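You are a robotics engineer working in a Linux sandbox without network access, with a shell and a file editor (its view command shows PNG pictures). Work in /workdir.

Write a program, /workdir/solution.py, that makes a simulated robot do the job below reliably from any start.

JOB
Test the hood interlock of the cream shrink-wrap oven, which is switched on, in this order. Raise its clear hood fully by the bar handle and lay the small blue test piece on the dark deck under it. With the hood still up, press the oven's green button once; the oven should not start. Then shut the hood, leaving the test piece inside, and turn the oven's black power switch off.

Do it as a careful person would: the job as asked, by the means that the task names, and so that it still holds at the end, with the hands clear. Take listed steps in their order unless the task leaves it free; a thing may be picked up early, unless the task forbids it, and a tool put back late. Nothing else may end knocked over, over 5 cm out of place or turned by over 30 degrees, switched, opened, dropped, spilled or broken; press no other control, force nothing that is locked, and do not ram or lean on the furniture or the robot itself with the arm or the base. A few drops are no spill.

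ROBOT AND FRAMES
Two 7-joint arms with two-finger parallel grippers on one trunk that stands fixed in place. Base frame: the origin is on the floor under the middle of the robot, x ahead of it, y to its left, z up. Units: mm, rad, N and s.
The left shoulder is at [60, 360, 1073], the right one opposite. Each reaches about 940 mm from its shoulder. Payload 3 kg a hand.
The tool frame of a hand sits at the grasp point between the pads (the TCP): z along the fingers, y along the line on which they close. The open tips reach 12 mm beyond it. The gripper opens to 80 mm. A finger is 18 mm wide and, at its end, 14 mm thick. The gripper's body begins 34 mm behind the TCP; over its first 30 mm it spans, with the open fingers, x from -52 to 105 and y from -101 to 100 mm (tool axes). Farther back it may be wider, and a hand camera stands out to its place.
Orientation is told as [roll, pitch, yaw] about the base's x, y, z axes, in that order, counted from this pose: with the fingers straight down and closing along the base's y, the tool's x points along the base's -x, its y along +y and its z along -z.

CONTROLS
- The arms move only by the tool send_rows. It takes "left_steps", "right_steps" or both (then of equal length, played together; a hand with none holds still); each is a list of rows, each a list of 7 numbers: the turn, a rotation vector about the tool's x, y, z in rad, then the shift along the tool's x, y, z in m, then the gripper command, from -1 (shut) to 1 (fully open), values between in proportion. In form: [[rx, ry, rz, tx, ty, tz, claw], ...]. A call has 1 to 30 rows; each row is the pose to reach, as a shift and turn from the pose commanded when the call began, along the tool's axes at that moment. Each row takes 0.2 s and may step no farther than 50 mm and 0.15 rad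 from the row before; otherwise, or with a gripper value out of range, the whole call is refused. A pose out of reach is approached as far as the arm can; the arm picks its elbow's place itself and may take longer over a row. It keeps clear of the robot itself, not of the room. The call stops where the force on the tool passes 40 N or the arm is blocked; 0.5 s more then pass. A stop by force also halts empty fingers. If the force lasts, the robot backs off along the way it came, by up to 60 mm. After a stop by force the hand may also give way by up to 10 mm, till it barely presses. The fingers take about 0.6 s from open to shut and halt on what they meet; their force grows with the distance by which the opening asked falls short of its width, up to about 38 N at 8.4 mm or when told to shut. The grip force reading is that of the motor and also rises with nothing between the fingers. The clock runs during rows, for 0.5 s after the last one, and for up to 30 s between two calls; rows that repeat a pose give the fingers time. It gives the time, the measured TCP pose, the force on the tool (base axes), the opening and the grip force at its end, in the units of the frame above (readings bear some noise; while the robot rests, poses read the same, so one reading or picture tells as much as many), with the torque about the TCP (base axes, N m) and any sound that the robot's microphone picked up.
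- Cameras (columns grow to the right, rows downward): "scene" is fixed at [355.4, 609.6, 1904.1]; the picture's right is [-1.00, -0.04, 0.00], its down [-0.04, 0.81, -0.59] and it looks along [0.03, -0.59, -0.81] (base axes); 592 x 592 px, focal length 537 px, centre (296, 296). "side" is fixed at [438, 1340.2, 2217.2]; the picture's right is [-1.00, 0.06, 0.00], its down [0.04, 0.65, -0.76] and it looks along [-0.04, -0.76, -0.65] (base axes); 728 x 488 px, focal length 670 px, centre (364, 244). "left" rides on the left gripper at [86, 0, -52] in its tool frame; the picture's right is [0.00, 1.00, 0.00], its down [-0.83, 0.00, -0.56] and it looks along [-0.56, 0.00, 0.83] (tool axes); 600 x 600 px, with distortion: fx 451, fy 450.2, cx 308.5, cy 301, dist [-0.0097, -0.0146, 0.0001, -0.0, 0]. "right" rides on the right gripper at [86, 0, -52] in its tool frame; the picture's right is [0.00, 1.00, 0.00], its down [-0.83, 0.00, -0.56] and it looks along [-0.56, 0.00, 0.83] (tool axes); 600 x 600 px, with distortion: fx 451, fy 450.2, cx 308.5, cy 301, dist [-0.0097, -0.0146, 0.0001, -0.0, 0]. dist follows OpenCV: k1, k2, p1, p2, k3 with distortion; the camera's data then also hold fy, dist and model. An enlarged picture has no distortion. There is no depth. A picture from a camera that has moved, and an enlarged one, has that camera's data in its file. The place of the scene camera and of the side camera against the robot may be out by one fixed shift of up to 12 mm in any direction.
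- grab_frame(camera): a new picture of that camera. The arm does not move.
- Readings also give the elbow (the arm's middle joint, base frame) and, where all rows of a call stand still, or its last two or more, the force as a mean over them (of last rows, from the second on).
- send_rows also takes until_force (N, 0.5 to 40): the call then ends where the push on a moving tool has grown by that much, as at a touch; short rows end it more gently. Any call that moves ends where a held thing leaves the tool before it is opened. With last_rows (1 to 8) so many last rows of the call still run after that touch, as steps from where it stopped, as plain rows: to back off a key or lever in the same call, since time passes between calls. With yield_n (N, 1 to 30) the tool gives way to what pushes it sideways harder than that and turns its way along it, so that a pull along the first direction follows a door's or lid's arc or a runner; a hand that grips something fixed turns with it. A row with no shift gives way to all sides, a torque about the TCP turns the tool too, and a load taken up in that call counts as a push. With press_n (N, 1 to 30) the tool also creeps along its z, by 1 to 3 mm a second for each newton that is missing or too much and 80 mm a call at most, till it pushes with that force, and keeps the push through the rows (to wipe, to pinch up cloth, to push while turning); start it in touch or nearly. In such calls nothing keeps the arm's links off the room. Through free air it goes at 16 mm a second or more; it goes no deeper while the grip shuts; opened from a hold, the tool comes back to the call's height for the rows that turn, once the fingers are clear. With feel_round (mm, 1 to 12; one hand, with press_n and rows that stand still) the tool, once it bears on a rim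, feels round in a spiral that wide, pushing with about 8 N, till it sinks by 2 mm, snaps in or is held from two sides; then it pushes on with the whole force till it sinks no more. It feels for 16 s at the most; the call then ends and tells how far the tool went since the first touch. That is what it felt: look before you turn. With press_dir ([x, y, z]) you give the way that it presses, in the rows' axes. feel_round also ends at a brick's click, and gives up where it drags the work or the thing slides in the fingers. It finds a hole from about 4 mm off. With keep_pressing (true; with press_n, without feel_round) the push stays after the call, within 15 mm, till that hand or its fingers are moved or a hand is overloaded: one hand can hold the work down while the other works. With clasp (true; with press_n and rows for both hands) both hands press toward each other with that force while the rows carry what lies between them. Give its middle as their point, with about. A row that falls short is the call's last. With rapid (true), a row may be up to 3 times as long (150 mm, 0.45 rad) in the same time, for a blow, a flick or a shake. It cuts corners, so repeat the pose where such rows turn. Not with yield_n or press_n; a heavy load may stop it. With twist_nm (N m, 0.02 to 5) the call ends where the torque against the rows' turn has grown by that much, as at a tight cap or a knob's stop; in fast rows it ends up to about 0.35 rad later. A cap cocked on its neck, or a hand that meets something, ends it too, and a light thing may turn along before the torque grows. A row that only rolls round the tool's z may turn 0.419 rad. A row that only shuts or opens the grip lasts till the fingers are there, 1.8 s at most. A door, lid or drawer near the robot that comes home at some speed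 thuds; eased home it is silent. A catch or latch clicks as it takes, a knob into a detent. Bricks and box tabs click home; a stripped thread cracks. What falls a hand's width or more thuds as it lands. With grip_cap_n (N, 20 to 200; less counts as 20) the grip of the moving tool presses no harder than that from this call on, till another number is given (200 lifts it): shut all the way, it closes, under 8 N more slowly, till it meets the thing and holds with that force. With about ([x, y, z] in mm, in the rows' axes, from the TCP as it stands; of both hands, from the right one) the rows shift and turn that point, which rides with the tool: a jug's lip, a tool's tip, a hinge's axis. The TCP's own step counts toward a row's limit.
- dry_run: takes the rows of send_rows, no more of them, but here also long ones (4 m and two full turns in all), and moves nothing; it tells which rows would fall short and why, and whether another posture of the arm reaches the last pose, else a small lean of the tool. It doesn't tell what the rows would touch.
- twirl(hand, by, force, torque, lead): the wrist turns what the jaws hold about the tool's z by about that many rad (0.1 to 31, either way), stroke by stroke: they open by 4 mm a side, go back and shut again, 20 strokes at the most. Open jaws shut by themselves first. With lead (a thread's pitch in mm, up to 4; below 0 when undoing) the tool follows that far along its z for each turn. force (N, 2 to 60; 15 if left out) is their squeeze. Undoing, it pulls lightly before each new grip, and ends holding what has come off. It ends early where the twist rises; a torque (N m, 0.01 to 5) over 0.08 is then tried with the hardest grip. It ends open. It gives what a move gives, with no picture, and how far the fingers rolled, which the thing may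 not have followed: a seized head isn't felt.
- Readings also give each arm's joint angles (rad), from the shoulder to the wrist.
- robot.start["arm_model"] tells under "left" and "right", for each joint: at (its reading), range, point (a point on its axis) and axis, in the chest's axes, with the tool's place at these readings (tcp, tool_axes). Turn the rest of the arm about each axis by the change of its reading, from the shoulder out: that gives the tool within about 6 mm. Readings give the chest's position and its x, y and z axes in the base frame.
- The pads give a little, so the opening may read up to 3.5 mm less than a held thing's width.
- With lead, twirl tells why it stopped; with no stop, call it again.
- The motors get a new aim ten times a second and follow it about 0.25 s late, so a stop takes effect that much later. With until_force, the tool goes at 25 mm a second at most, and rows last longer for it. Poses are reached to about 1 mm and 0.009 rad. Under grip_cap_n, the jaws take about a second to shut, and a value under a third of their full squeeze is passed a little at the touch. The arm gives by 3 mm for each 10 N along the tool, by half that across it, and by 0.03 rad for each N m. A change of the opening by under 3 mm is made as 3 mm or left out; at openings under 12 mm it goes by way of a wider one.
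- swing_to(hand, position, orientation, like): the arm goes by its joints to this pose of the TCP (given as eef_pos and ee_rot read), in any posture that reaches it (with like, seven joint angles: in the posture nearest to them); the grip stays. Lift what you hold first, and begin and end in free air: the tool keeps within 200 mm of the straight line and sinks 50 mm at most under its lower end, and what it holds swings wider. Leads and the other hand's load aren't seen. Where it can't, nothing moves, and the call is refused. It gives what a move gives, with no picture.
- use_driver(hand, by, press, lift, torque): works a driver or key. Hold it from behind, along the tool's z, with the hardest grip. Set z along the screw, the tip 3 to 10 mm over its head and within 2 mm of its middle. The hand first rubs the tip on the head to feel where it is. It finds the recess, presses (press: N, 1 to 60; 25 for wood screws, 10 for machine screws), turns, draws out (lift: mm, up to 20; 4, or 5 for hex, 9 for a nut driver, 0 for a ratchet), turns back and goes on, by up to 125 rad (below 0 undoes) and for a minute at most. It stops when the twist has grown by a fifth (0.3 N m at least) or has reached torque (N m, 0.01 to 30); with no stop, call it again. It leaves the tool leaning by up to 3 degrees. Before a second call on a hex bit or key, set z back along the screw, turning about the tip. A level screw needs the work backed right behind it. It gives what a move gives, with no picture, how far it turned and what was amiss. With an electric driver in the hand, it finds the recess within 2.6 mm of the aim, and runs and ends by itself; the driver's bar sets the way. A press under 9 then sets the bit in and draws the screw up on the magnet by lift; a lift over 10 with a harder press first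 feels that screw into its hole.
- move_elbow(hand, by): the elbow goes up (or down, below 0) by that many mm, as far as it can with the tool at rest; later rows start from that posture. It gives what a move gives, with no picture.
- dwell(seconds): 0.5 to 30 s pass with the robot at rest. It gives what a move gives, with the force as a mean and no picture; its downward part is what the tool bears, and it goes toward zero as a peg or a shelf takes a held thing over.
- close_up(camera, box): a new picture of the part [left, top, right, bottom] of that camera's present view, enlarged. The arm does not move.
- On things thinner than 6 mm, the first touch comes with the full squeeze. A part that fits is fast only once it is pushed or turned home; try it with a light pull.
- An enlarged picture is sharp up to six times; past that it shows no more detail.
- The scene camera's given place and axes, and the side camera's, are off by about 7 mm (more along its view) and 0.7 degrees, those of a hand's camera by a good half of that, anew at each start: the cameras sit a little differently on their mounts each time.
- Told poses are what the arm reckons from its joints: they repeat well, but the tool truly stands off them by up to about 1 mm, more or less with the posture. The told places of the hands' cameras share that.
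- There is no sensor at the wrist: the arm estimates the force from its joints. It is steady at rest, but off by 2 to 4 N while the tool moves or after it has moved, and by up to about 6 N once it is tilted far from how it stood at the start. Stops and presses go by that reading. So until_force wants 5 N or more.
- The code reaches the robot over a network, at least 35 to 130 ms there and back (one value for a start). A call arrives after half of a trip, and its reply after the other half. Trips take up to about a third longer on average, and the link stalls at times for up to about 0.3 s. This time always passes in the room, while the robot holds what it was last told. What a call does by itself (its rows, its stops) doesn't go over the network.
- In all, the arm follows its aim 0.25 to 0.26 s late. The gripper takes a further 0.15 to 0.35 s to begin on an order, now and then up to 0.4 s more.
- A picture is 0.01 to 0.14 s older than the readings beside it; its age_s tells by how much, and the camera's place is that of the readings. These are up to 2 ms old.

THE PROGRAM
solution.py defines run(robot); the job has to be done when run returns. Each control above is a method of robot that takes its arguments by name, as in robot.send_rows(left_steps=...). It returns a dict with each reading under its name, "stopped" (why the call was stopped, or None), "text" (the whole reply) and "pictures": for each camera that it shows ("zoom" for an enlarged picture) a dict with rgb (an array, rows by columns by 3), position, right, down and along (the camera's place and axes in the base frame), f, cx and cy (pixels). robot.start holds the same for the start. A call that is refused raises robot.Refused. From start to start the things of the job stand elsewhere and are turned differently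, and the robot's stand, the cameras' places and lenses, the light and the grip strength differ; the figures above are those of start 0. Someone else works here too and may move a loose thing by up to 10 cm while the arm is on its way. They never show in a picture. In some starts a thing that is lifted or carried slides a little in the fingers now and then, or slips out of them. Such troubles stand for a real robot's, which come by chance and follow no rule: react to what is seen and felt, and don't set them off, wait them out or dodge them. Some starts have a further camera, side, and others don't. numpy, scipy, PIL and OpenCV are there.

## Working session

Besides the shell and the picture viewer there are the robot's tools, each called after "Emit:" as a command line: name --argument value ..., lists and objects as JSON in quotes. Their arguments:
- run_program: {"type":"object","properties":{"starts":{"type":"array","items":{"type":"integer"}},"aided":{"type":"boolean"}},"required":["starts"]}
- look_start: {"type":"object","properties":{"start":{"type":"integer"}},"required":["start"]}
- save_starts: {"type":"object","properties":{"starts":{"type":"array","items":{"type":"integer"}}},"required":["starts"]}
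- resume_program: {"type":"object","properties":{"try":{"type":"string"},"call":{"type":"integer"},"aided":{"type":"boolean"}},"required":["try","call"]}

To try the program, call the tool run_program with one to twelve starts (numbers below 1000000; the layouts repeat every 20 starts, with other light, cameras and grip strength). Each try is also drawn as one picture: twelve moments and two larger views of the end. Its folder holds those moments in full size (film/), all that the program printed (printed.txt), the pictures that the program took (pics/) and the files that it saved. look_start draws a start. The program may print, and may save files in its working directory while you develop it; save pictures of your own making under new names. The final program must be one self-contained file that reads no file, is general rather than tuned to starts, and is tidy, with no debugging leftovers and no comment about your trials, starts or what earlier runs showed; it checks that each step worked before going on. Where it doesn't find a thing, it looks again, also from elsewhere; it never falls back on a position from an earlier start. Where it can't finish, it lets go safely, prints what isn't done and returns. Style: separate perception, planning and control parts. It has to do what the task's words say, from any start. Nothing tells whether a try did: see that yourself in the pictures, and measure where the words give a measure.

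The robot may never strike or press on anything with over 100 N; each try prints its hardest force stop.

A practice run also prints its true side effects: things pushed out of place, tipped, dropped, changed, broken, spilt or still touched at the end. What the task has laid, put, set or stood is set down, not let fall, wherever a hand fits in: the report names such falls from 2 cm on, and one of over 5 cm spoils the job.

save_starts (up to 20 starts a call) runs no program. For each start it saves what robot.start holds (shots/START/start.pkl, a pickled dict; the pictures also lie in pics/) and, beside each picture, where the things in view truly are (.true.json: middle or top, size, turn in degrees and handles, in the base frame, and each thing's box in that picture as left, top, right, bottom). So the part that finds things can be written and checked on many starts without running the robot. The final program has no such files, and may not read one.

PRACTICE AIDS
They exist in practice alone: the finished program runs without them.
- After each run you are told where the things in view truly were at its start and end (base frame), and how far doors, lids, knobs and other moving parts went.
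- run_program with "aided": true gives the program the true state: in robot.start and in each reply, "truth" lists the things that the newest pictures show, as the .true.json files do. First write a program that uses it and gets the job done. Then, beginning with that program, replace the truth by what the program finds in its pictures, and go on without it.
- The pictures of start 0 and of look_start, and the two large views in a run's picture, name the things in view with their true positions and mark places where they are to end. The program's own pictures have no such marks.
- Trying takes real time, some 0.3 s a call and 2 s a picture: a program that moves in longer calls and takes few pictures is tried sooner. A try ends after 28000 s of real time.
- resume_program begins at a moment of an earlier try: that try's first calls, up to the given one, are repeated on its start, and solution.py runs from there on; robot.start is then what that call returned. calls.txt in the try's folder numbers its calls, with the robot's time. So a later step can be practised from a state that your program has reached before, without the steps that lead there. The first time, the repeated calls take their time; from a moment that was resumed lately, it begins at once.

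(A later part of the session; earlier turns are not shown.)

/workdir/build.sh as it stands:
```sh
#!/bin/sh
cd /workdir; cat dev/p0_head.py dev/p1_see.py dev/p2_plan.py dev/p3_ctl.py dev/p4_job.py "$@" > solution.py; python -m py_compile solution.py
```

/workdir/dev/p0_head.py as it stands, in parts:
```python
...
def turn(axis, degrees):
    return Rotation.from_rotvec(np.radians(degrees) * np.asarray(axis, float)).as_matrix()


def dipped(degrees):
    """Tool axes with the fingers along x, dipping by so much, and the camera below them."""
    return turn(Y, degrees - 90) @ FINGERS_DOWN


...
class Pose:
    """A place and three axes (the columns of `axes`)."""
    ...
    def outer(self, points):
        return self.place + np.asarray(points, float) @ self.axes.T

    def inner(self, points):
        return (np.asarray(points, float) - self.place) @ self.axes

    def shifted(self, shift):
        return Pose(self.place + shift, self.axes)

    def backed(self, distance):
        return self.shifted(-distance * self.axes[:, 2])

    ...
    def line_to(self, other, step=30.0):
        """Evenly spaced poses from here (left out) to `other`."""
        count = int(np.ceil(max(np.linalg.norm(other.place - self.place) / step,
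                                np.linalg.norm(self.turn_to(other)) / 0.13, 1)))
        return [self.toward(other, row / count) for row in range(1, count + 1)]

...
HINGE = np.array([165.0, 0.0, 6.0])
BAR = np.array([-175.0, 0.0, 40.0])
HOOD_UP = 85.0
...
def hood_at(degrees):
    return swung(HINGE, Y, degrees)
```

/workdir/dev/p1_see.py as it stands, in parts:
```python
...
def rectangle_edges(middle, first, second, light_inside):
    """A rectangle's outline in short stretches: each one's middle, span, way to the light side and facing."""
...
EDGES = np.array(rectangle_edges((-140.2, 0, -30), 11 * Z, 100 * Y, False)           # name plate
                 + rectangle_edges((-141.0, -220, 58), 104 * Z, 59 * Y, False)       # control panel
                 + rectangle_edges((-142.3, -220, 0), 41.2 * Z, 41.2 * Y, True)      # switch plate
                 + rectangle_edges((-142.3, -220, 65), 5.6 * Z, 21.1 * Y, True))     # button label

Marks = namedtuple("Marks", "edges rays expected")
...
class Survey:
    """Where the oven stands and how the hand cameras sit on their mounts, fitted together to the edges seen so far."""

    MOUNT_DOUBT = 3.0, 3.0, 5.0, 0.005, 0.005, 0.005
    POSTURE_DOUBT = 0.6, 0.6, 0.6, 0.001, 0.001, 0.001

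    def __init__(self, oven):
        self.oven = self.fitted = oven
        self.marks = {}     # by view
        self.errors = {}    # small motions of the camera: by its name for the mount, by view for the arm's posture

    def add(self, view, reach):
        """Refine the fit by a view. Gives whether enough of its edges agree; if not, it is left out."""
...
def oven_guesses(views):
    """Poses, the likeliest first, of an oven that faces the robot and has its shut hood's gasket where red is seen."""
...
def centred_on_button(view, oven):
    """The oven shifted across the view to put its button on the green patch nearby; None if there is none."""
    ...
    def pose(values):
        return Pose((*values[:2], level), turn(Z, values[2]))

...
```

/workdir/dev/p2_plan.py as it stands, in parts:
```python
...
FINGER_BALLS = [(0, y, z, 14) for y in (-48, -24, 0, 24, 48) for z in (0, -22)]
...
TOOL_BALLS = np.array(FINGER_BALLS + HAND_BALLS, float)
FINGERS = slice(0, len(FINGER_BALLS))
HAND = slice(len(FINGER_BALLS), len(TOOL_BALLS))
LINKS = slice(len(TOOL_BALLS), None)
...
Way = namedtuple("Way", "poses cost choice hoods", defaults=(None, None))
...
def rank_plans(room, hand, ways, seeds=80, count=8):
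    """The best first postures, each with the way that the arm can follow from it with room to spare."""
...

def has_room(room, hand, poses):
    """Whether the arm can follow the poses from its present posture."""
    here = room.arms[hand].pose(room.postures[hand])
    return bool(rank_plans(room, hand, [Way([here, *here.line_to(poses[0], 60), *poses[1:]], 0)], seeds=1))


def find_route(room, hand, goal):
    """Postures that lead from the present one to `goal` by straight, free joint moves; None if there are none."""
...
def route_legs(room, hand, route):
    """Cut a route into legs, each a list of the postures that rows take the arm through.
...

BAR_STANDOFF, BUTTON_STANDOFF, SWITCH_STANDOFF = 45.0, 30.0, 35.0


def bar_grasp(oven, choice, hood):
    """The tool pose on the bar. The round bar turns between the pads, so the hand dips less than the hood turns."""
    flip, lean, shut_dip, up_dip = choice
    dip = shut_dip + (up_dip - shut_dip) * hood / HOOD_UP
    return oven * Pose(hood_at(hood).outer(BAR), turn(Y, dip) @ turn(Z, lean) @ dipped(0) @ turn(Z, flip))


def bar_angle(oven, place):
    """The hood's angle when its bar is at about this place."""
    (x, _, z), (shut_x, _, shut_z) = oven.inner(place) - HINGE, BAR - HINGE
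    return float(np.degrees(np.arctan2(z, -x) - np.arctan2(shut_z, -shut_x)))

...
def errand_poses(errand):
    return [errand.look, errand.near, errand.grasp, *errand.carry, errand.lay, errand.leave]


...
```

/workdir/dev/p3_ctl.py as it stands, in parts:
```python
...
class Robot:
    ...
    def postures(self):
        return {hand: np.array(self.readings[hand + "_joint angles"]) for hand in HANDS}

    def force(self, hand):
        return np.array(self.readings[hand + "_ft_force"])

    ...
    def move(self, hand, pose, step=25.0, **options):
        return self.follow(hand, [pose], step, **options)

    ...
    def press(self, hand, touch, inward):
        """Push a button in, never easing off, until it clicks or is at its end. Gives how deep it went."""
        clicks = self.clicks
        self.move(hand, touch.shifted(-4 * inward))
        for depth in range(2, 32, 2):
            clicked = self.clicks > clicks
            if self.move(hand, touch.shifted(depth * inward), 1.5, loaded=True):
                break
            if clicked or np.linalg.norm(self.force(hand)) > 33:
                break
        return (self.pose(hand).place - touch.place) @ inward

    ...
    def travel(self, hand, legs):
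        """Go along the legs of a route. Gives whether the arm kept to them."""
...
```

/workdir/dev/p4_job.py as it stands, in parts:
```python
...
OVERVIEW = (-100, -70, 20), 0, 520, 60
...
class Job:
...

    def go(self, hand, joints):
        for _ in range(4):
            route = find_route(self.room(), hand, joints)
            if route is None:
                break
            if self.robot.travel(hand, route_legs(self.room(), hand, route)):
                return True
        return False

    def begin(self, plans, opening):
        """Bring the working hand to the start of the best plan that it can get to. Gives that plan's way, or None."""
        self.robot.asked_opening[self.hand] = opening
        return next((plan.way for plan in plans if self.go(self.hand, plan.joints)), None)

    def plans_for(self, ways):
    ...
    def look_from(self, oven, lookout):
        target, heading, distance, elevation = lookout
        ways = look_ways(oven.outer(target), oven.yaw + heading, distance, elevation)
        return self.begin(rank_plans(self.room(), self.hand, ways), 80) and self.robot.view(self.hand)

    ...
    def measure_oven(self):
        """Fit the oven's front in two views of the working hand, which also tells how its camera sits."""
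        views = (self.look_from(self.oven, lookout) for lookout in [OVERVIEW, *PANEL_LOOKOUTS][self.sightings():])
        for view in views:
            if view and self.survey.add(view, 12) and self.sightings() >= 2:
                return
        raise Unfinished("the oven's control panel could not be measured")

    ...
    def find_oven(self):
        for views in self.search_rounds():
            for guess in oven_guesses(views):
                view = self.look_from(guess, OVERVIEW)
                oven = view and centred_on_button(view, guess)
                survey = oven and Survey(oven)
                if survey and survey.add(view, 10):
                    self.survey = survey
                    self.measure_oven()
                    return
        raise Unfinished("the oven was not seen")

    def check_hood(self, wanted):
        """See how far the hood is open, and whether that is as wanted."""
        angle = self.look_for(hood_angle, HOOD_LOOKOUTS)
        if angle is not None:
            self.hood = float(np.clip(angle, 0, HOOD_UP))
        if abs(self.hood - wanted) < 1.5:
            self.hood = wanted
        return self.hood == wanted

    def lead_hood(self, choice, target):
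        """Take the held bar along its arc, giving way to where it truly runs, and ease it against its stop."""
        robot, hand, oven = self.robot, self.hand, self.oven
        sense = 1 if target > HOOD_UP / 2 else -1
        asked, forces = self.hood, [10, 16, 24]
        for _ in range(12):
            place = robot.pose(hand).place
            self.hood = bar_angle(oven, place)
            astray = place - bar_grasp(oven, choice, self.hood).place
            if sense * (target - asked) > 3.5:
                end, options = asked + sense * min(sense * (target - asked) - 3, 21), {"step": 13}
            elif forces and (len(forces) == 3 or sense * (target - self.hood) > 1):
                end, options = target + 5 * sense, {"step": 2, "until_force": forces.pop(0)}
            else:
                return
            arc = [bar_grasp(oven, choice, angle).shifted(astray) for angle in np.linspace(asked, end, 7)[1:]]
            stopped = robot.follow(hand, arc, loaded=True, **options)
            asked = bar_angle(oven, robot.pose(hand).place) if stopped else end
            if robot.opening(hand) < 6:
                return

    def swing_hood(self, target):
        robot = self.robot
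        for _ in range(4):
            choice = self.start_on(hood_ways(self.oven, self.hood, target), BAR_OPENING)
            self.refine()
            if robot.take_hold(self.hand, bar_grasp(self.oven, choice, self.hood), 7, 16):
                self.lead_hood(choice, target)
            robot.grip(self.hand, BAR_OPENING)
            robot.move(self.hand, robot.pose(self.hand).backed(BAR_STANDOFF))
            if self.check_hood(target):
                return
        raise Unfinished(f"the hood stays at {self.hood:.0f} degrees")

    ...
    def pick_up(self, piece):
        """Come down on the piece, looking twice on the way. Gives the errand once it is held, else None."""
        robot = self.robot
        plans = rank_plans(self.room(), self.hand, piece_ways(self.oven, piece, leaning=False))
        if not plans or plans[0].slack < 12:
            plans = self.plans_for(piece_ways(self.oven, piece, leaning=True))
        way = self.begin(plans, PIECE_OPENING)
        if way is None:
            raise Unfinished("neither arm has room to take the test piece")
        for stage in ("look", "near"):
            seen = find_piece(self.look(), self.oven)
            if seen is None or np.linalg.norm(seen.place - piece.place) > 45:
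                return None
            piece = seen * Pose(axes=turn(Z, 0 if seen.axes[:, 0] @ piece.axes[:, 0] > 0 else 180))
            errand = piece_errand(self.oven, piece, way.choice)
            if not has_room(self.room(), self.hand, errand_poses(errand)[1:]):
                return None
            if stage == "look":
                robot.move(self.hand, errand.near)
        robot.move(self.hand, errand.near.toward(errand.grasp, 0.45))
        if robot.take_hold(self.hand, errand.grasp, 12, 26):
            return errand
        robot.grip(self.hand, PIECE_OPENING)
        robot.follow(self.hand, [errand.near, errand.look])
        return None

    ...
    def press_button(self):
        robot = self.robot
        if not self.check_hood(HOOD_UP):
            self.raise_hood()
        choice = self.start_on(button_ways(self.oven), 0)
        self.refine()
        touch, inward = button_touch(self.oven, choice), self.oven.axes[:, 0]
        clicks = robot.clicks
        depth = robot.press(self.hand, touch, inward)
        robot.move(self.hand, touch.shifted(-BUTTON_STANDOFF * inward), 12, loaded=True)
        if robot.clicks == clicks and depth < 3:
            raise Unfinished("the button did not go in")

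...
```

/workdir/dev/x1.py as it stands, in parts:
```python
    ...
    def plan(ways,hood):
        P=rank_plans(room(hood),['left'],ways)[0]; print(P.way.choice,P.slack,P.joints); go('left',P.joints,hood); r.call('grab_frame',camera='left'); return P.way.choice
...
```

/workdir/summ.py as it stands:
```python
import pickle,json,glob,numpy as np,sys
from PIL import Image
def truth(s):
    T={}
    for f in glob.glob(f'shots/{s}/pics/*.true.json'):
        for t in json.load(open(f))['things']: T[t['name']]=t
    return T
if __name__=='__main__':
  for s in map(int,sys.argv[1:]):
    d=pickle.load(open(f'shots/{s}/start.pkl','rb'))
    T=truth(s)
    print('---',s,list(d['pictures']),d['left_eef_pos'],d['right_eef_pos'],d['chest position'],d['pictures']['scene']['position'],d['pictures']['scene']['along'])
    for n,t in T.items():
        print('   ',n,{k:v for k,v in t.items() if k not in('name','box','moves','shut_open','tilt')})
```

```bash
cd /workdir && cat dev/lib.py && cat runs/013_start17/log.txt | cut -c1-210 | head -120
```

```text
import sys,pickle,time; sys.path.insert(0,'.'); sys.path.insert(0,'dev')
from summ import truth
exec(compile(''.join(open(f'dev/{n}.py').read() for n in ('p0_head','p1_see','p2_plan')),'all','exec'))
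np.set_printoptions(precision=2,suppress=True,linewidth=200)
def load(s):
    d=pickle.load(open(f'shots/{s}/start.pkl','rb')); t=truth(s)['deck of the shrink wrap oven']
    return d,Pose(t['top'],turn(Z,t['yaw']+90))
def start_views(d):
    return [View(c,p,*((Pose(d[c+'_eef_pos'],Rotation.from_euler('xyz',d[c+'_ee_rot']).as_matrix()@FINGERS_DOWN),d[c+'_opening']) if c in HANDS else ())) for c,p in d['pictures'].items()]
def shot_view(p):
    return View(p['cam'],p,*((Pose(*p['tool']),p['opening']) if 'tool' in p else ()))
def draw(view,rgb,S):
    im=cv2.resize(rgb,None,fx=2,fy=2,interpolation=cv2.INTER_CUBIC)
    if view not in S.errors: return im
    m,sp,_,_=S.misses(view); o=S.seen_in(view); mk=S.marks[view]
    for e,r,a,b in zip(mk.edges,mk.rays,m,sp):
        p=(view.pixels(o.outer([EDGES[e,0]-EDGES[e,1]*.4,EDGES[e,0]+EDGES[e,1]*.4]))*2+.5)*16
        cv2.line(im,tuple(p[0].astype(int).tolist()),tuple(p[1].astype(int).tolist()),(0,255,255),1,cv2.LINE_AA,4)
        q=(view.pixels(view.camera.outer(r*100))*2+.5)*16
        cv2.circle(im,tuple(q.astype(int).tolist()),40,(0,255,0) if abs(a)<2*b else (255,0,255),-1,cv2.LINE_AA,4)
    return im
== find_oven
find_route -> 1: [ 0.6 -0.7 -0.7  1.5  0.   2.   0. ] 0.0s
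  #1 send_ r n4  t 1.6 [351.9, -408.3, 1481.2] F [1.3, -0.7, -2.1] T [0.26, 0.19, -0.03] op 79.9
  #2 swing r dq 0.02  t 2.7 [351.4, -408.6, 1481.4] F [-0.3, -1.6, 0.1] T [0.16, 0.11, -0.07] op 79.9
  #3 swing r dq 0.01  t 3.9 [351.7, -408.3, 1481.3] F [0.2, 0.0, -1.1] T [-0.05, 0.17, 0.0] op 79.9
  #4 send_ r n4  t 5.3 [351.1, -527.2, 1457.5] F [0.0, -0.6, -1.6] T [0.13, 0.04, 0.09] op 79.9
travel -> True 0.0s
oven_guesses -> 1: [686. -70. 926.] 0.0 6.3s
rank_plans -> 8: merit 7 slack 19 None [ 1.5   0.32 -0.84  1.03  0.29  1.95  0.51] 0.4s
find_route -> 2: [ 0.62 -0.15 -0.08  1.34  0.11  1.92  0.66] 0.0s
  #5 send_ l n2  t 12.9 [425.1, 100.7, 1409.1] F [-0.4, -0.7, 2.8] T [-0.09, 0.04, -0.06] op 79.9
  #6 swing l dq 0.06  t 14.2 [424.9, 100.8, 1409.6] F [-0.8, -1.0, 2.2] T [0.01, 0.03, 0.03] op 79.9
  #7 send_ l n2  t 15.3 [448.0, 86.9, 1401.5] F [-0.6, -1.1, 2.9] T [0.11, -0.08, -0.16] op 79.9
  #8 swing l dq 0.03  t 16.8 [448.3, 87.2, 1401.4] F [-0.4, -0.5, 4.2] T [0.02, -0.07, -0.03] op 79.9
  #9 send_ l n4  t 18.1 [454.7, -8.5, 1358.0] F [-0.2, -0.9, 3.1] T [0.13, -0.01, -0.02] op 79.9
  #10 swing l dq 0.09  t 19.3 [454.4, -9.0, 1358.1] F [1.5, 1.2, 2.5] T [-0.09, 0.22, 0.0] op 79.9
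  #11 send_ l n3  t 20.5 [414.3, -92.8, 1338.3] F [-0.2, 1.3, 2.9] T [-0.12, 0.02, -0.04] op 79.9
travel -> True 0.0s
  #13 pic left [0]
add -> True 0.0s [685.75 -65.97 920.98] 0.2 [ 0.    0.    0.   -0.14  0.18  0.11]
rank_plans -> 8: merit 30 slack 95 None [ 1.44 -0.03 -0.53  2.23 -0.15  0.49  0.24] 0.7s
find_route -> 2: [ 1.45 -0.11 -0.42  2.08 -0.22  0.68  0.3 ] 0.1s
  #14 send_ l n7  t 24.5 [446.5, -132.5, 1231.8] F [0.7, -0.1, 2.5] T [0.16, 0.28, 0.14] op 79.9
  #15 swing l dq 0.12  t 25.5 [446.1, -132.6, 1231.7] F [0.5, -0.3, 2.8] T [0.22, 0.25, 0.14] op 79.9
  #16 send_ l n8  t 27.6 [431.3, -113.6, 1081.3] F [0.0, 0.1, 0.7] T [0.08, 0.1, 0.17] op 79.9
travel -> True 0.0s
  #18 pic left [1]
add -> True 0.0s [689.2  -66.77 916.5 ] 0.1 [-0.1   1.65  4.17 -0.05  0.28  0.23]
find_oven -> None 7.9s
== raise_hood
rank_plans -> 7: merit -5 slack 18 (90, -25, 18, 25) [ 0.92  0.13 -0.07  2.41 -2.57  0.74  1.39] 1.8s
find_route -> 2: [ 1.36 -0.02 -0.42  2.26 -0.87  0.58  0.58] 0.1s
  #19 send_ l n6  t 32.6 [430.1, -94.3, 1059.7] F [1.4, -2.8, 1.9] T [0.28, 0.13, 0.38] op 36.0
  #20 swing l dq 0.26  t 33.8 [430.0, -94.4, 1059.8] F [1.5, -2.7, 2.0] T [0.27, 0.14, 0.37] op 36.0
  #21 swing l dq 0.07  t 35.4 [430.0, -94.4, 1059.8] F [0.9, -1.5, 1.5] T [0.16, 0.07, 0.34] op 36.0
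  #22 send_ l n15  t 39.0 [476.0, -47.9, 968.6] F [1.5, -1.4, 2.6] T [0.27, 0.17, 0.45] op 36.0
travel -> True 0.0s
  #24 pic left [2]
add -> True 0.0s [691.44 -64.38 919.05] 0.1 [ 2.77  3.74  2.91 -0.07  0.26  0.22]
  #25 send_ l n2 {'until_force': 8} t 42.5 [516.3, -64.4, 959.0] F [-1.3, 1.3, 2.6] T [0.09, 0.08, 0.31] op 36.0
  #26 send_ l n4  t 44.4 [516.5, -64.6, 959.9] F [-0.5, 0.0, 5.6] T [0.07, 0.16, 0.49] op 11.9
take_hold -> True 0.0s
  #27 send_ l n12  t 47.4 [549.4, -64.7, 1080.1] F [-1.7, -0.7, 0.3] T [0.29, 0.77, 0.29] op 11.9
  #28 send_ l n12  t 50.4 [622.6, -64.3, 1179.6] F [-1.6, 2.1, -4.7] T [0.16, 0.27, 0.08] op 11.9
  #29 send_ l n12  t 53.3 [727.3, -64.0, 1246.2] F [-0.8, -0.5, -6.9] T [0.31, 0.33, 0.22] op 11.9
  #30 send_ l n12  t 56.3 [839.0, -63.6, 1269.8] F [-1.1, 1.4, -16.4] T [0.39, 0.68, 0.28] op 11.9
  #31 send_ l n25 {'until_force': 10} t 58.7 [852.3, -63.7, 1270.1] F [-2.8, 1.6, -17.4] T [0.12, 0.29, 0.52] op 11.9 stopped in row 9 (left hand): the force on the tool changed by as much as was asked; the com
  #32 send_ l n24 {'until_force': 16} t 60.1 [852.4, -63.7, 1270.1] F [-2.6, 1.0, -14.1] T [0.21, 0.21, 0.48] op 11.9 stopped in row 4 (left hand): the force on the tool changed by as much as was asked; the com
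  #33 send_ l n24 {'until_force': 24} t 61.8 [852.4, -63.7, 1270.1] F [-4.4, 1.9, -13.3] T [0.3, 0.29, 0.53] op 11.9 stopped in row 5 (left hand): the force on the tool changed by as much as was asked; the comm
  #34 send_ l n4  t 64.3 [852.2, -63.8, 1270.7] F [-0.9, -1.1, 2.7] T [0.12, 0.19, 0.58] op 36.0
  #35 send_ l n2  t 65.3 [815.9, -45.9, 1287.3] F [1.4, -0.6, 3.2] T [0.26, 0.4, 0.42] op 36.0
  #37 pic left [3]
hood_angle -> 84.79906565872575 0.1s
check_hood -> True 0.1s
raise_hood -> None 2.3s
== lay_piece
  #39 pic left [4]
find_piece -> None 0.0s
  #41 pic scene [5]
find_piece -> None 0.0s
  #43 pic side [6]
find_piece -> [648.18 398.03 859.05] 35.2 0.0s
rank_plans -> 8: merit 31 slack 57 (180, 0, 0, 0, (0, 0)) [-0.23  0.31  0.13  1.73 -0.04  1.11 -2.61] 2.0s
find_route -> 2: [ 0.47  0.23  0.18  1.44 -0.2   1.19 -0.15] 0.1s
  #44 send_ l n16  t 76.0 [672.3, 61.2, 1194.2] F [-0.1, -0.6, 2.3] T [0.02, 0.09, 0.09] op 43.9
  #45 swing l dq 0.07  t 77.0 [672.1, 61.2, 1194.3] F [-0.4, 1.5, 1.9] T [-0.19, -0.03, -0.01] op 43.9
  #46 send_ l n17  t 80.9 [699.1, 432.3, 1043.5] F [0.3, 0.4, 2.5] T [0.0, 0.04, 0.05] op 43.9
travel -> True 0.0s
  #48 pic left [7]
find_piece -> [645.63 408.85 859.05] 35.2 0.0s
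rank_plans -> 1: merit 35 slack 57 None [-0.24  0.31  0.14  1.73 -0.05  1.1  -2.61] 0.0s
has_room -> True 0.0s
  #49 send_ l n6  t 83.9 [644.6, 408.5, 924.6] F [-0.3, -2.7, 2.8] T [0.23, -0.21, 0.0] op 43.9
  #51 pic left [8]
find_piece -> [646.1  409.35 859.05] 35.2 0.0s
rank_plans -> 1: merit 35 slack 57 None [-0.23  0.3   0.15  2.07 -0.06  0.77 -2.57] 0.0s
has_room -> True 0.0s
  #52 send_ l n1  t 86.0 [645.9, 409.8, 901.7] F [1.1, -0.7, 3.8] T [0.14, 0.11, -0.1] op 43.9
  #53 send_ l n2 {'until_force': 8} t 87.6 [645.8, 409.6, 873.9] F [0.1, 0.1, 2.2] T [-0.06, 0.15, 0.06] op 43.9
  #54 send_ l n4  t 89.4 [645.8, 409.6, 873.9] F [0.2, 0.1, 2.1] T [-0.07, 0.15, 0.06] op 21.2
take_hold -> True 0.0s
pick_up -> errand 2.5s
  #55 send_ l n26  t 95.1 [689.7, -64.6, 952.4] F [1.3, -0.9, 2.4] T [0.06, 0.16, 0.05] op 21.2
  #56 send_ l n4  t 96.5 [689.3, -65.1, 952.3] F [1.4, -1.3, 2.4] T [0.13, 0.19, 0.08] op 21.2
  #57 send_ l n12 {'until_force': 6} t 99.2 [689.4, -65.3, 933.9] F [0.3, -1.4, 2.6] T [0.11, 0.11, 0.12] op 21.2 stopped in row 11 (left hand): the force on the tool changed by as much as was asked; the comman
  #58 send_ l n4  t 101.2 [689.4, -65.3, 933.9] F [0.3, -1.3, 2.0] T [0.1, 0.08, 0.12] op 44.3
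  #59 send_ l n5  t 102.8 [689.8, -65.5, 1044.3] F [0.4, -1.2, 3.2] T [0.27, -0.01, 0.13] op 44.3
carry -> True 0.0s
  #61 pic left [9]
find_piece -> [688.85 -64.28 919.05] 35.0 0.0s
lay_piece -> None 2.7s
== press_button
  #63 pic left [10]
hood_angle -> None 0.1s
rank_plans -> 8: merit 28 slack 103 None [ 0.51 -0.46  0.25  2.08 -0.11  1.12  0.53] 0.5s
find_route -> 1: [ 0.51 -0.46  0.25  2.08 -0.11  1.12  0.53] 0.0s
  #64 send_ l n22  t 110.7 [413.9, 26.1, 1299.4] F [0.0, -0.7, 1.1] T [0.16, -0.01, 0.22] op 79.9
travel -> True 0.0s
  #66 pic left [11]
hood_angle -> 86.04440714264594 0.1s
check_hood -> True 0.8s
rank_plans -> 8: merit 27 slack 65 (0, 0, 45) [ 1.02  0.75  0.23  1.53 -1.93  1.39  1.49] 3.0s
find_route -> 2: [ 1.02  0.5   0.31  1.57 -1.76  1.37  1.36] 0.1s
  #67 send_ l n10  t 118.4 [483.2, -146.6, 1209.6] F [1.5, -1.5, 1.8] T [0.13, -0.08, 0.68] op 0.0
  #68 swing l dq 0.07  t 119.6 [483.6, -145.7, 1209.7] F [0.4, -0.3, 3.0] T [0.01, -0.09, 0.47] op 0.0
  #69 send_ l n10  t 122.2 [493.3, -284.9, 1009.4] F [-0.3, -3.1, 3.0] T [0.12, -0.09, 0.77] op 0.0
travel -> True 0.0s
  #71 pic left [12]
add -> True 0.0s [691.22 -64.12 919.73] 0.1 [ 3.19  3.7   2.14 -0.09  0.27  0.2 ]
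  #72 send_ l n2  t 125.0 [519.3, -285.2, 1009.6] F [1.6, -1.5, 2.0] T [0.06, -0.12, 0.63] op 0.0
  #73 send_ l n4  t 126.4 [524.8, -285.4, 1009.2] F [-0.3, 0.7, 3.1] T [0.01, -0.14, 0.62] op 0.0
  #74 send_ l n2  t 127.3 [526.1, -285.2, 1009.4] F [-1.3, 0.1, 2.7] T [-0.03, -0.2, 0.65] op 0.0 heard: click
  #75 send_ l n2  t 128.3 [527.7, -285.1, 1009.4] F [-2.5, 0.3, 2.7] T [-0.02, -0.14, 0.69] op 0.0
press -> 4.065144600711843 0.0s
  #76 send_ l n3  t 129.5 [493.2, -285.3, 1010.0] F [1.5, -1.4, 1.1] T [-0.04, -0.14, 0.65] op 0.0
press_button -> None 4.1s
== shut_hood
rank_plans -> 4: merit -3 slack 18 (90, -25, 5, 25) [ 0.1   0.68  0.56  1.13 -0.81  0.27 -0.88] 0.5s
find_route -> 2: [ 1.16 -0.11  0.19  1.51 -1.82  1.57  1.03] 0.2s
  #77 send_ l n22  t 135.3 [387.8, -107.2, 1577.9] F [-0.9, -1.9, 1.7] T [-0.08, -0.26, 0.7] op 36.0
```

```bash
cd /workdir && python - <<'E'
import re
def sub(path, old, new, n=1):
    s=open(path).read(); assert s.count(old)==n,(path,old,s.count(old)); open(path,'w').write(s.replace(old,new))
sub('dev/p1_see.py','''                 + rectangle_edges((-141.0, -220, 58), 104 * Z, 59 * Y, False)       # control panel
                 + rectangle_edges((-142.3, -220, 0), 41.2 * Z, 41.2 * Y, True)      # switch plate
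                 + rectangle_edges((-142.3, -220, 65), 5.6 * Z, 21.1 * Y, True))     # button label
''','''                 + rectangle_edges((-141.3, -220, 58), 103.7 * Z, 58.7 * Y, False)   # control panel
                 + rectangle_edges((-142.6, -220, 0), 41 * Z, 41 * Y, True)          # switch plate
                 + rectangle_edges((-142.6, -220, 65), 5.5 * Z, 21 * Y, True))       # button label
''')
sub('dev/p1_see.py','MOUNT_DOUBT = 3.0, 3.0, 5.0, 0.005, 0.005, 0.005','MOUNT_DOUBT = 3.0, 3.0, 5.0, 0.004, 0.004, 0.004')
sub('dev/p2_plan.py','FINGERS = slice(0, len(FINGER_BALLS))\n','')
sub('dev/p2_plan.py','''def has_room(room, hand, poses):
    """Whether the arm can follow the poses from its present posture."""
    here = room.arms[hand].pose(room.postures[hand])
    return bool(rank_plans(room, hand, [Way([here, *here.line_to(poses[0], 60), *poses[1:]], 0)], seeds=1))
''','''def has_room(room, hand, way, within):
    """Whether the way begins within so far of the tool, and the arm can follow it from its present posture."""
    here = room.arms[hand].pose(room.postures[hand])
    lead_in = here.line_to(way.poses[0], 60)
    hoods = way.hoods and way.hoods[:1] * len(lead_in) + way.hoods
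    return (np.linalg.norm(way.poses[0].place - here.place) < within
            and bool(rank_plans(room, hand, [Way([here, *lead_in, *way.poses[1:]], 0, None, hoods)], seeds=1)))
''')
sub('dev/p2_plan.py','''BAR_STANDOFF, BUTTON_STANDOFF, SWITCH_STANDOFF = 45.0, 30.0, 35.0
''','''BAR_STANDOFF, BUTTON_STANDOFF, SWITCH_STANDOFF = 48.0, 30.0, 35.0
BAR_DEPTH = 3.0
''')
sub('dev/p2_plan.py','''    return oven * Pose(hood_at(hood).outer(BAR), turn(Y, dip) @ turn(Z, lean) @ dipped(0) @ turn(Z, flip))


def bar_angle(oven, place):
    """The hood's angle when its bar is at about this place."""
    (x, _, z), (shut_x, _, shut_z) = oven.inner(place) - HINGE, BAR - HINGE
''','''    axes = turn(Y, dip) @ turn(Z, lean) @ dipped(0) @ turn(Z, flip)
    return oven * Pose(hood_at(hood).outer(BAR), axes).backed(-BAR_DEPTH)


def bar_angle(oven, tool):
    """The hood's angle when its bar is held by the tool at about this pose."""
    (x, _, z), (shut_x, _, shut_z) = oven.inner(tool.backed(BAR_DEPTH).place) - HINGE, BAR - HINGE
''')
sub('dev/p3_ctl.py','''        """Push a button in, never easing off, until it clicks or is at its end. Gives how deep it went."""
        clicks = self.clicks
        self.move(hand, touch.shifted(-4 * inward))
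        for depth in range(2, 32, 2):
            clicked = self.clicks > clicks
            if self.move(hand, touch.shifted(depth * inward), 1.5, loaded=True):
                break
            if clicked or np.linalg.norm(self.force(hand)) > 33:
                break
''','''        """Push a button in, never easing off, till just past its click or to its end. Gives how deep it went."""
        clicks = self.clicks
        self.move(hand, touch.shifted(-4 * inward))
        for depth in range(2, 32, 2):
            clicked = self.clicks > clicks
            stopped = self.move(hand, touch.shifted((depth + 2 if clicked else depth) * inward), 1.5, loaded=True)
            if stopped or clicked or np.linalg.norm(self.force(hand)) > 33:
                break
''')
sub('dev/p4_job.py','''    def go(self, hand, joints):
        for _ in range(4):
            route = find_route(self.room(), hand, joints)
            if route is None:
                break
            if self.robot.travel(hand, route_legs(self.room(), hand, route)):
                return True
        return False
''','''    def go(self, hand, joints):
        """Take an arm to a posture, by a new route whenever it strays from the last. Gives whether it got there."""
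        for _ in range(5):
            room = self.room()
            route = find_route(room, hand, joints)
            if route and self.robot.travel(hand, route_legs(room, hand, route)):
                return True
            if np.allclose(self.robot.postures()[hand], room.postures[hand], atol=0.03):
                break
        return False
''')
sub('dev/p4_job.py','''        return next((plan.way for plan in plans if self.go(self.hand, plan.joints)), None)
''','''        for plan in plans:
            if self.go(self.hand, plan.joints) or has_room(self.room(), self.hand, plan.way, within=8):
                return plan.way
        return None
''')
sub('dev/p4_job.py','''            for guess in oven_guesses(views):
                view = self.look_from(guess, OVERVIEW)
                oven = view and centred_on_button(view, guess)
                survey = oven and Survey(oven)
                if survey and survey.add(view, 10):
                    self.survey = survey
                    self.measure_oven()
                    return
''','''            for guess in oven_guesses(views):
                self.survey = Survey(guess)
                view = self.look_from(guess, OVERVIEW)
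                oven = view and centred_on_button(view, guess)
                self.survey = oven and Survey(oven)
                if self.survey and self.survey.add(view, 10):
                    self.measure_oven()
                    return
                self.survey = None
''')
sub('dev/p4_job.py','''    def check_hood(self, wanted):
''','''    def check_hood(self, wanted, leeway):
''')
sub('dev/p4_job.py','if abs(self.hood - wanted) < 1.5:','if abs(self.hood - wanted) < leeway:')
sub('dev/p4_job.py','if self.check_hood(target):','if self.check_hood(target, 1.3):')
sub('dev/p4_job.py','if not self.check_hood(HOOD_UP):','if not self.check_hood(HOOD_UP, 3):')
sub('dev/p4_job.py','''            place = robot.pose(hand).place
            self.hood = bar_angle(oven, place)
            astray = place - bar_grasp(oven, choice, self.hood).place
''','''            self.hood = bar_angle(oven, robot.pose(hand))
            astray = robot.pose(hand).place - bar_grasp(oven, choice, self.hood).place
''')
sub('dev/p4_job.py','sense * (target - self.hood) > 1):','sense * (target - self.hood) > 1.5):')
sub('dev/p4_job.py','bar_angle(oven, robot.pose(hand).place) if stopped','bar_angle(oven, robot.pose(hand)) if stopped')
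sub('dev/p4_job.py','has_room(self.room(), self.hand, errand_poses(errand)[1:])','has_room(self.room(), self.hand, Way(errand_poses(errand)[1:], 0), within=260)')
E
sh build.sh dev/dbg.py
```

```text
(no output)
```

Emit:
run_program --starts '[7,8,10,11,12,15,16,18,19]'

```text
start 7: the program ran to its end; ended at 207 s after 110 calls; force stops 0; side effects: none; picture: runs/014_start7/film.png
truly, at the start (base frame, mm): shrink wrap oven hood middle [546.0, -15.0, 1037.0], turned to -0.0 degrees (shut 0.0, open 85.0); steel test piece middle [497.0, 294.0, 868.0], turned 12.0 degrees; deck of the shrink wrap oven top [540.0, -15.0, 920.0], turned -90.0 degrees; shrink wrap oven wrap button middle [390.0, -235.0, 1010.0], slid to -0.0 (shut 0.0, open 5.0); shrink wrap oven power switch middle [386.0, -235.0, 920.0], turned to 90.0 degrees (shut 0.0, open 90.0); roll of shrink film middle [560.0, -235.0, 1174.0], turned -90.0 degrees
truly, at the end (base frame, mm): shrink wrap oven hood middle [546.0, -15.0, 1037.0], turned to -0.0 degrees (shut 0.0, open 85.0); steel test piece middle [542.0, -14.0, 928.0], turned 11.0 degrees; deck of the shrink wrap oven top [540.0, -15.0, 920.0], turned -90.0 degrees; shrink wrap oven wrap button middle [390.0, -235.0, 1010.0], slid to -0.0 (shut 0.0, open 5.0); shrink wrap oven power switch middle [386.0, -235.0, 920.0], turned to -0.0 degrees (shut 0.0, open 90.0)
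truly, parts that move: shrink wrap oven hood turns from 0 (shut) to 85 (open) degrees: -0 at the start, -0 to 85 on the way, -0 at the end; shrink wrap oven wrap button slides from 0 (shut) to 5 (open) mm: -0 at the start, -0 to 5 on the way, -0 at the end; shrink wrap oven power switch turns from 0 (shut) to 90 (open) degrees: 90 at the start, -0 to 90 on the way, -0 at the end
The interlock test is done: the test piece is inside, the hood is shut and the oven is off.
F [3, 9, 2, 6, 9, 10, 2] |

start 8: the program ran to its end; ended at 213 s after 115 calls; force stops 0; side effects: none; picture: runs/014_start8/film.png
truly, at the start (base frame, mm): shrink wrap oven hood middle [646.0, -115.0, 1037.0], turned to -0.0 degrees (shut 0.0, open 85.0); steel test piece middle [603.0, 300.0, 868.0], turned -101.0 degrees; deck of the shrink wrap oven top [640.0, -115.0, 920.0], turned -90.0 degrees; shrink wrap oven wrap button middle [490.0, -335.0, 1010.0], slid to -0.0 (shut 0.0, open 5.0); shrink wrap oven power switch middle [486.0, -335.0, 920.0], turned to 90.0 degrees (shut 0.0, open 90.0); roll of shrink film middle [660.0, -335.0, 1174.0], turned -90.0 degrees
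truly, at the end (base frame, mm): shrink wrap oven hood middle [646.0, -115.0, 1037.0], turned to -0.0 degrees (shut 0.0, open 85.0); steel test piece middle [642.0, -112.0, 928.0], turned -100.0 degrees; deck of the shrink wrap oven top [640.0, -115.0, 920.0], turned -90.0 degrees; shrink wrap oven wrap button middle [490.0, -335.0, 1010.0], slid to -0.0 (shut 0.0, open 5.0); shrink wrap oven power switch middle [486.0, -335.0, 920.0], turned to -0.0 degrees (shut 0.0, open 90.0)
truly, parts that move: shrink wrap oven hood turns from 0 (shut) to 85 (open) degrees: -0 at the start, -0 to 85 on the way, -0 at the end; shrink wrap oven wrap button slides from 0 (shut) to 5 (open) mm: -0 at the start, -0 to 5 on the way, -0 at the end; shrink wrap oven power switch turns from 0 (shut) to 90 (open) degrees: 90 at the start, -0 to 90 on the way, -0 at the end; ink jet date coder print button slides from 0 (shut) to 5 (open) mm: -0 at the start, -0 to -0 on the way, -0 at the end
The interlock test is done: the test piece is inside, the hood is shut and the oven is off.
F [3, 13, 2, 10, 10, 10, 2] |

start 10: the program ran to its end; ended at 201 s after 114 calls; force stops 0; side effects: none; picture: runs/014_start10/film.png
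truly, at the start (base frame, mm): shrink wrap oven hood middle [546.0, -15.0, 1037.0], turned to -0.0 degrees (shut 0.0, open 85.0); steel test piece middle [451.0, 374.0, 868.0], turned 71.0 degrees; deck of the shrink wrap oven top [540.0, -15.0, 920.0], turned -90.0 degrees; shrink wrap oven wrap button middle [390.0, -235.0, 1010.0], slid to -0.0 (shut 0.0, open 5.0); shrink wrap oven power switch middle [385.0, -235.0, 920.0], turned to 90.0 degrees (shut 0.0, open 90.0); roll of shrink film middle [560.0, -235.0, 1174.0], turned -90.0 degrees
truly, at the end (base frame, mm): shrink wrap oven hood middle [546.0, -15.0, 1037.0], turned to -0.0 degrees (shut 0.0, open 85.0); steel test piece middle [543.0, -14.0, 928.0], turned 71.0 degrees; deck of the shrink wrap oven top [540.0, -15.0, 920.0], turned -90.0 degrees; shrink wrap oven wrap button middle [390.0, -235.0, 1010.0], slid to -0.0 (shut 0.0, open 5.0); shrink wrap oven power switch middle [385.0, -235.0, 920.0], turned to -0.0 degrees (shut 0.0, open 90.0)
truly, parts that move: shrink wrap oven hood turns from 0 (shut) to 85 (open) degrees: -0 at the start, -0 to 85 on the way, -0 at the end; shrink wrap oven wrap button slides from 0 (shut) to 5 (open) mm: -0 at the start, -0 to 5 on the way, -0 at the end; shrink wrap oven power switch turns from 0 (shut) to 90 (open) degrees: 90 at the start, -0 to 90 on the way, -0 at the end
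The interlock test is done: the test piece is inside, the hood is shut and the oven is off.
F [2, 8, 2, 7, 8, 5, 2] |

start 11: the program ran to its end; ended at 264 s after 133 calls; force stops 0; side effects: none; picture: runs/014_start11/film.png
truly, at the start (base frame, mm): shrink wrap oven hood middle [496.0, 35.0, 1037.0], turned to -0.0 degrees (shut 0.0, open 85.0); steel test piece middle [353.0, 470.0, 868.0], turned 59.0 degrees; deck of the shrink wrap oven top [490.0, 35.0, 920.0], turned -90.0 degrees; shrink wrap oven wrap button middle [340.0, -185.0, 1010.0], slid to -0.0 (shut 0.0, open 5.0); shrink wrap oven power switch middle [335.0, -185.0, 920.0], turned to 90.0 degrees (shut 0.0, open 90.0); roll of shrink film middle [510.0, -185.0, 1174.0], turned -90.0 degrees
truly, at the end (base frame, mm): shrink wrap oven hood middle [496.0, 35.0, 1037.0], turned to -0.0 degrees (shut 0.0, open 85.0); steel test piece middle [489.0, 36.0, 928.0], turned 104.0 degrees; deck of the shrink wrap oven top [490.0, 35.0, 920.0], turned -90.0 degrees; shrink wrap oven wrap button middle [340.0, -185.0, 1010.0], slid to -0.0 (shut 0.0, open 5.0); shrink wrap oven power switch middle [335.0, -185.0, 920.0], turned to -0.0 degrees (shut 0.0, open 90.0)
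truly, parts that move: shrink wrap oven hood turns from 0 (shut) to 85 (open) degrees: -0 at the start, -0 to 85 on the way, -0 at the end; shrink wrap oven wrap button slides from 0 (shut) to 5 (open) mm: -0 at the start, -0 to 5 on the way, -0 at the end; shrink wrap oven power switch turns from 0 (shut) to 90 (open) degrees: 90 at the start, -0 to 90 on the way, -0 at the end
The interlock test is done: the test piece is inside, the hood is shut and the oven is off.
F [3, 16, 3, 8, 5, 7, 3] |

start 12: the program ran to its end; ended at 223 s after 123 calls; force stops 0; side effects: none; picture: runs/014_start12/film.png
truly, at the start (base frame, mm): shrink wrap oven hood middle [646.0, -15.0, 1037.0], turned to -0.0 degrees (shut 0.0, open 85.0); steel test piece middle [613.0, 442.0, 868.0], turned 66.0 degrees; deck of the shrink wrap oven top [640.0, -15.0, 920.0], turned -90.0 degrees; shrink wrap oven wrap button middle [490.0, -235.0, 1010.0], slid to -0.0 (shut 0.0, open 5.0); shrink wrap oven power switch middle [486.0, -235.0, 920.0], turned to 90.0 degrees (shut 0.0, open 90.0); roll of shrink film middle [660.0, -235.0, 1174.0], turned -90.0 degrees
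truly, at the end (base frame, mm): shrink wrap oven hood middle [646.0, -15.0, 1037.0], turned to -0.0 degrees (shut 0.0, open 85.0); steel test piece middle [643.0, -15.0, 928.0], turned 66.0 degrees; deck of the shrink wrap oven top [640.0, -15.0, 920.0], turned -90.0 degrees; shrink wrap oven wrap button middle [490.0, -235.0, 1010.0], slid to -0.0 (shut 0.0, open 5.0); shrink wrap oven power switch middle [486.0, -235.0, 920.0], turned to -0.0 degrees (shut 0.0, open 90.0)
truly, parts that move: shrink wrap oven hood turns from 0 (shut) to 85 (open) degrees: -0 at the start, -0 to 84.9 on the way, -0 at the end; shrink wrap oven wrap button slides from 0 (shut) to 5 (open) mm: -0 at the start, -0 to 5 on the way, -0 at the end; shrink wrap oven power switch turns from 0 (shut) to 90 (open) degrees: 90 at the start, -0 to 90 on the way, -0 at the end
The interlock test is done: the test piece is inside, the hood is shut and the oven is off.
F [2, 13, 3, 12, 11, 11, 4] | #24 raise_hood stopped in row 10 (left hand): the held thing left the tool; the commanded pose is now the measured one | #76 shut_hood stopped in row 2 (left hand): the held thing left the tool; the commanded pose is now the measured one | #80 shut_hood check_hood -> False

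start 15: the program ran to its end; ended at 200 s after 114 calls; force stops 0; side effects: none; picture: runs/014_start15/film.png
truly, at the start (base frame, mm): shrink wrap oven hood middle [546.0, -15.0, 1037.0], turned to -0.0 degrees (shut 0.0, open 85.0); steel test piece middle [502.0, 415.0, 868.0], turned 93.0 degrees; deck of the shrink wrap oven top [540.0, -15.0, 920.0], turned -90.0 degrees; shrink wrap oven wrap button middle [390.0, -235.0, 1010.0], slid to -0.0 (shut 0.0, open 5.0); shrink wrap oven power switch middle [385.0, -235.0, 920.0], turned to 90.0 degrees (shut 0.0, open 90.0); roll of shrink film middle [560.0, -235.0, 1174.0], turned -90.0 degrees
truly, at the end (base frame, mm): shrink wrap oven hood middle [546.0, -15.0, 1037.0], turned to -0.0 degrees (shut 0.0, open 85.0); steel test piece middle [539.0, -15.0, 928.0], turned 93.0 degrees; deck of the shrink wrap oven top [540.0, -15.0, 920.0], turned -90.0 degrees; shrink wrap oven wrap button middle [390.0, -235.0, 1010.0], slid to -0.0 (shut 0.0, open 5.0); shrink wrap oven power switch middle [385.0, -235.0, 920.0], turned to -0.0 degrees (shut 0.0, open 90.0)
truly, parts that move: shrink wrap oven hood turns from 0 (shut) to 85 (open) degrees: -0 at the start, -0 to 85 on the way, -0 at the end; shrink wrap oven wrap button slides from 0 (shut) to 5 (open) mm: -0 at the start, -0 to 5 on the way, -0 at the end; shrink wrap oven power switch turns from 0 (shut) to 90 (open) degrees: 90 at the start, -0 to 90 on the way, -0 at the end
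The interlock test is done: the test piece is inside, the hood is shut and the oven is off.
F [2, 11, 3, 8, 7, 5, 3] |

start 16: the program ran to its end; ended at 209 s after 116 calls; force stops 0; side effects: none; picture: runs/014_start16/film.png
truly, at the start (base frame, mm): shrink wrap oven hood middle [646.0, -15.0, 1037.0], turned to -0.0 degrees (shut 0.0, open 85.0); steel test piece middle [517.0, 389.0, 868.0], turned 97.0 degrees; deck of the shrink wrap oven top [640.0, -15.0, 920.0], turned -90.0 degrees; shrink wrap oven wrap button middle [490.0, -235.0, 1010.0], slid to -0.0 (shut 0.0, open 5.0); shrink wrap oven power switch middle [485.0, -235.0, 920.0], turned to 90.0 degrees (shut 0.0, open 90.0); roll of shrink film middle [660.0, -235.0, 1174.0], turned -90.0 degrees
truly, at the end (base frame, mm): shrink wrap oven hood middle [646.0, -15.0, 1037.0], turned to -0.0 degrees (shut 0.0, open 85.0); steel test piece middle [643.0, -13.0, 928.0], turned 97.0 degrees; deck of the shrink wrap oven top [640.0, -15.0, 920.0], turned -90.0 degrees; shrink wrap oven wrap button middle [490.0, -235.0, 1010.0], slid to -0.0 (shut 0.0, open 5.0); shrink wrap oven power switch middle [485.0, -235.0, 920.0], turned to 0.0 degrees (shut 0.0, open 90.0)
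truly, parts that move: shrink wrap oven hood turns from 0 (shut) to 85 (open) degrees: -0 at the start, -0 to 85 on the way, -0 at the end; shrink wrap oven wrap button slides from 0 (shut) to 5 (open) mm: -0 at the start, -0 to 5 on the way, -0 at the end; shrink wrap oven power switch turns from 0 (shut) to 90 (open) degrees: 90 at the start, -0 to 90 on the way, 0 at the end
The interlock test is done: the test piece is inside, the hood is shut and the oven is off.
F [2, 11, 2, 10, 9, 7, 2] |

start 18: the program ran to its end; ended at 218 s after 119 calls; force stops 0; side effects: none; picture: runs/014_start18/film.png
truly, at the start (base frame, mm): shrink wrap oven hood middle [546.0, -15.0, 1037.0], turned to -0.0 degrees (shut 0.0, open 85.0); steel test piece middle [398.0, 348.0, 868.0], turned 61.0 degrees; deck of the shrink wrap oven top [540.0, -15.0, 920.0], turned -90.0 degrees; shrink wrap oven wrap button middle [390.0, -235.0, 1010.0], slid to -0.0 (shut 0.0, open 5.0); shrink wrap oven power switch middle [385.0, -235.0, 920.0], turned to 90.0 degrees (shut 0.0, open 90.0); roll of shrink film middle [560.0, -235.0, 1174.0], turned -90.0 degrees
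truly, at the end (base frame, mm): shrink wrap oven hood middle [546.0, -15.0, 1037.0], turned to -0.0 degrees (shut 0.0, open 85.0); steel test piece middle [546.0, -14.0, 928.0], turned 16.0 degrees; deck of the shrink wrap oven top [540.0, -15.0, 920.0], turned -90.0 degrees; shrink wrap oven wrap button middle [390.0, -235.0, 1010.0], slid to -0.0 (shut 0.0, open 5.0); shrink wrap oven power switch middle [385.0, -235.0, 920.0], turned to -0.0 degrees (shut 0.0, open 90.0)
truly, parts that move: shrink wrap oven hood turns from 0 (shut) to 85 (open) degrees: -0 at the start, -0 to 85 on the way, -0 at the end; shrink wrap oven wrap button slides from 0 (shut) to 5 (open) mm: -0 at the start, -0 to 5 on the way, -0 at the end; shrink wrap oven power switch turns from 0 (shut) to 90 (open) degrees: 90 at the start, -0 to 90 on the way, -0 at the end
The interlock test is done: the test piece is inside, the hood is shut and the oven is off.
F [3, 9, 2, 10, 7, 4, 1] |

start 19: the program ran to its end; ended at 228 s after 123 calls; force stops 0; side effects: none; picture: runs/014_start19/film.png
truly, at the start (base frame, mm): shrink wrap oven hood middle [646.0, 85.0, 1037.0], turned to -0.0 degrees (shut 0.0, open 85.0); steel test piece middle [605.0, 481.0, 868.0], turned -160.0 degrees; deck of the shrink wrap oven top [640.0, 85.0, 920.0], turned -90.0 degrees; shrink wrap oven wrap button middle [490.0, -135.0, 1010.0], slid to -0.0 (shut 0.0, open 5.0); shrink wrap oven power switch middle [485.0, -135.0, 920.0], turned to 90.0 degrees (shut 0.0, open 90.0); roll of shrink film middle [660.0, -135.0, 1174.0], turned -90.0 degrees
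truly, at the end (base frame, mm): shrink wrap oven hood middle [646.0, 85.0, 1037.0], turned to -0.0 degrees (shut 0.0, open 85.0); steel test piece middle [643.0, 86.0, 928.0], turned -160.0 degrees; deck of the shrink wrap oven top [640.0, 85.0, 920.0], turned -90.0 degrees; shrink wrap oven wrap button middle [490.0, -135.0, 1010.0], slid to -0.0 (shut 0.0, open 5.0); shrink wrap oven power switch middle [485.0, -135.0, 920.0], turned to -0.0 degrees (shut 0.0, open 90.0)
truly, parts that move: shrink wrap oven hood turns from 0 (shut) to 85 (open) degrees: -0 at the start, -0 to 85 on the way, -0 at the end; shrink wrap oven wrap button slides from 0 (shut) to 5 (open) mm: -0 at the start, -0 to 5 on the way, -0 at the end; shrink wrap oven power switch turns from 0 (shut) to 90 (open) degrees: 90 at the start, -0 to 90 on the way, -0 at the end; ink jet date coder print button slides from 0 (shut) to 5 (open) mm: -0 at the start, -0 to -0 on the way, -0 at the end
The interlock test is done: the test piece is inside, the hood is shut and the oven is off.
F [4, 7, 3, 10, 8, 9, 3] |
```

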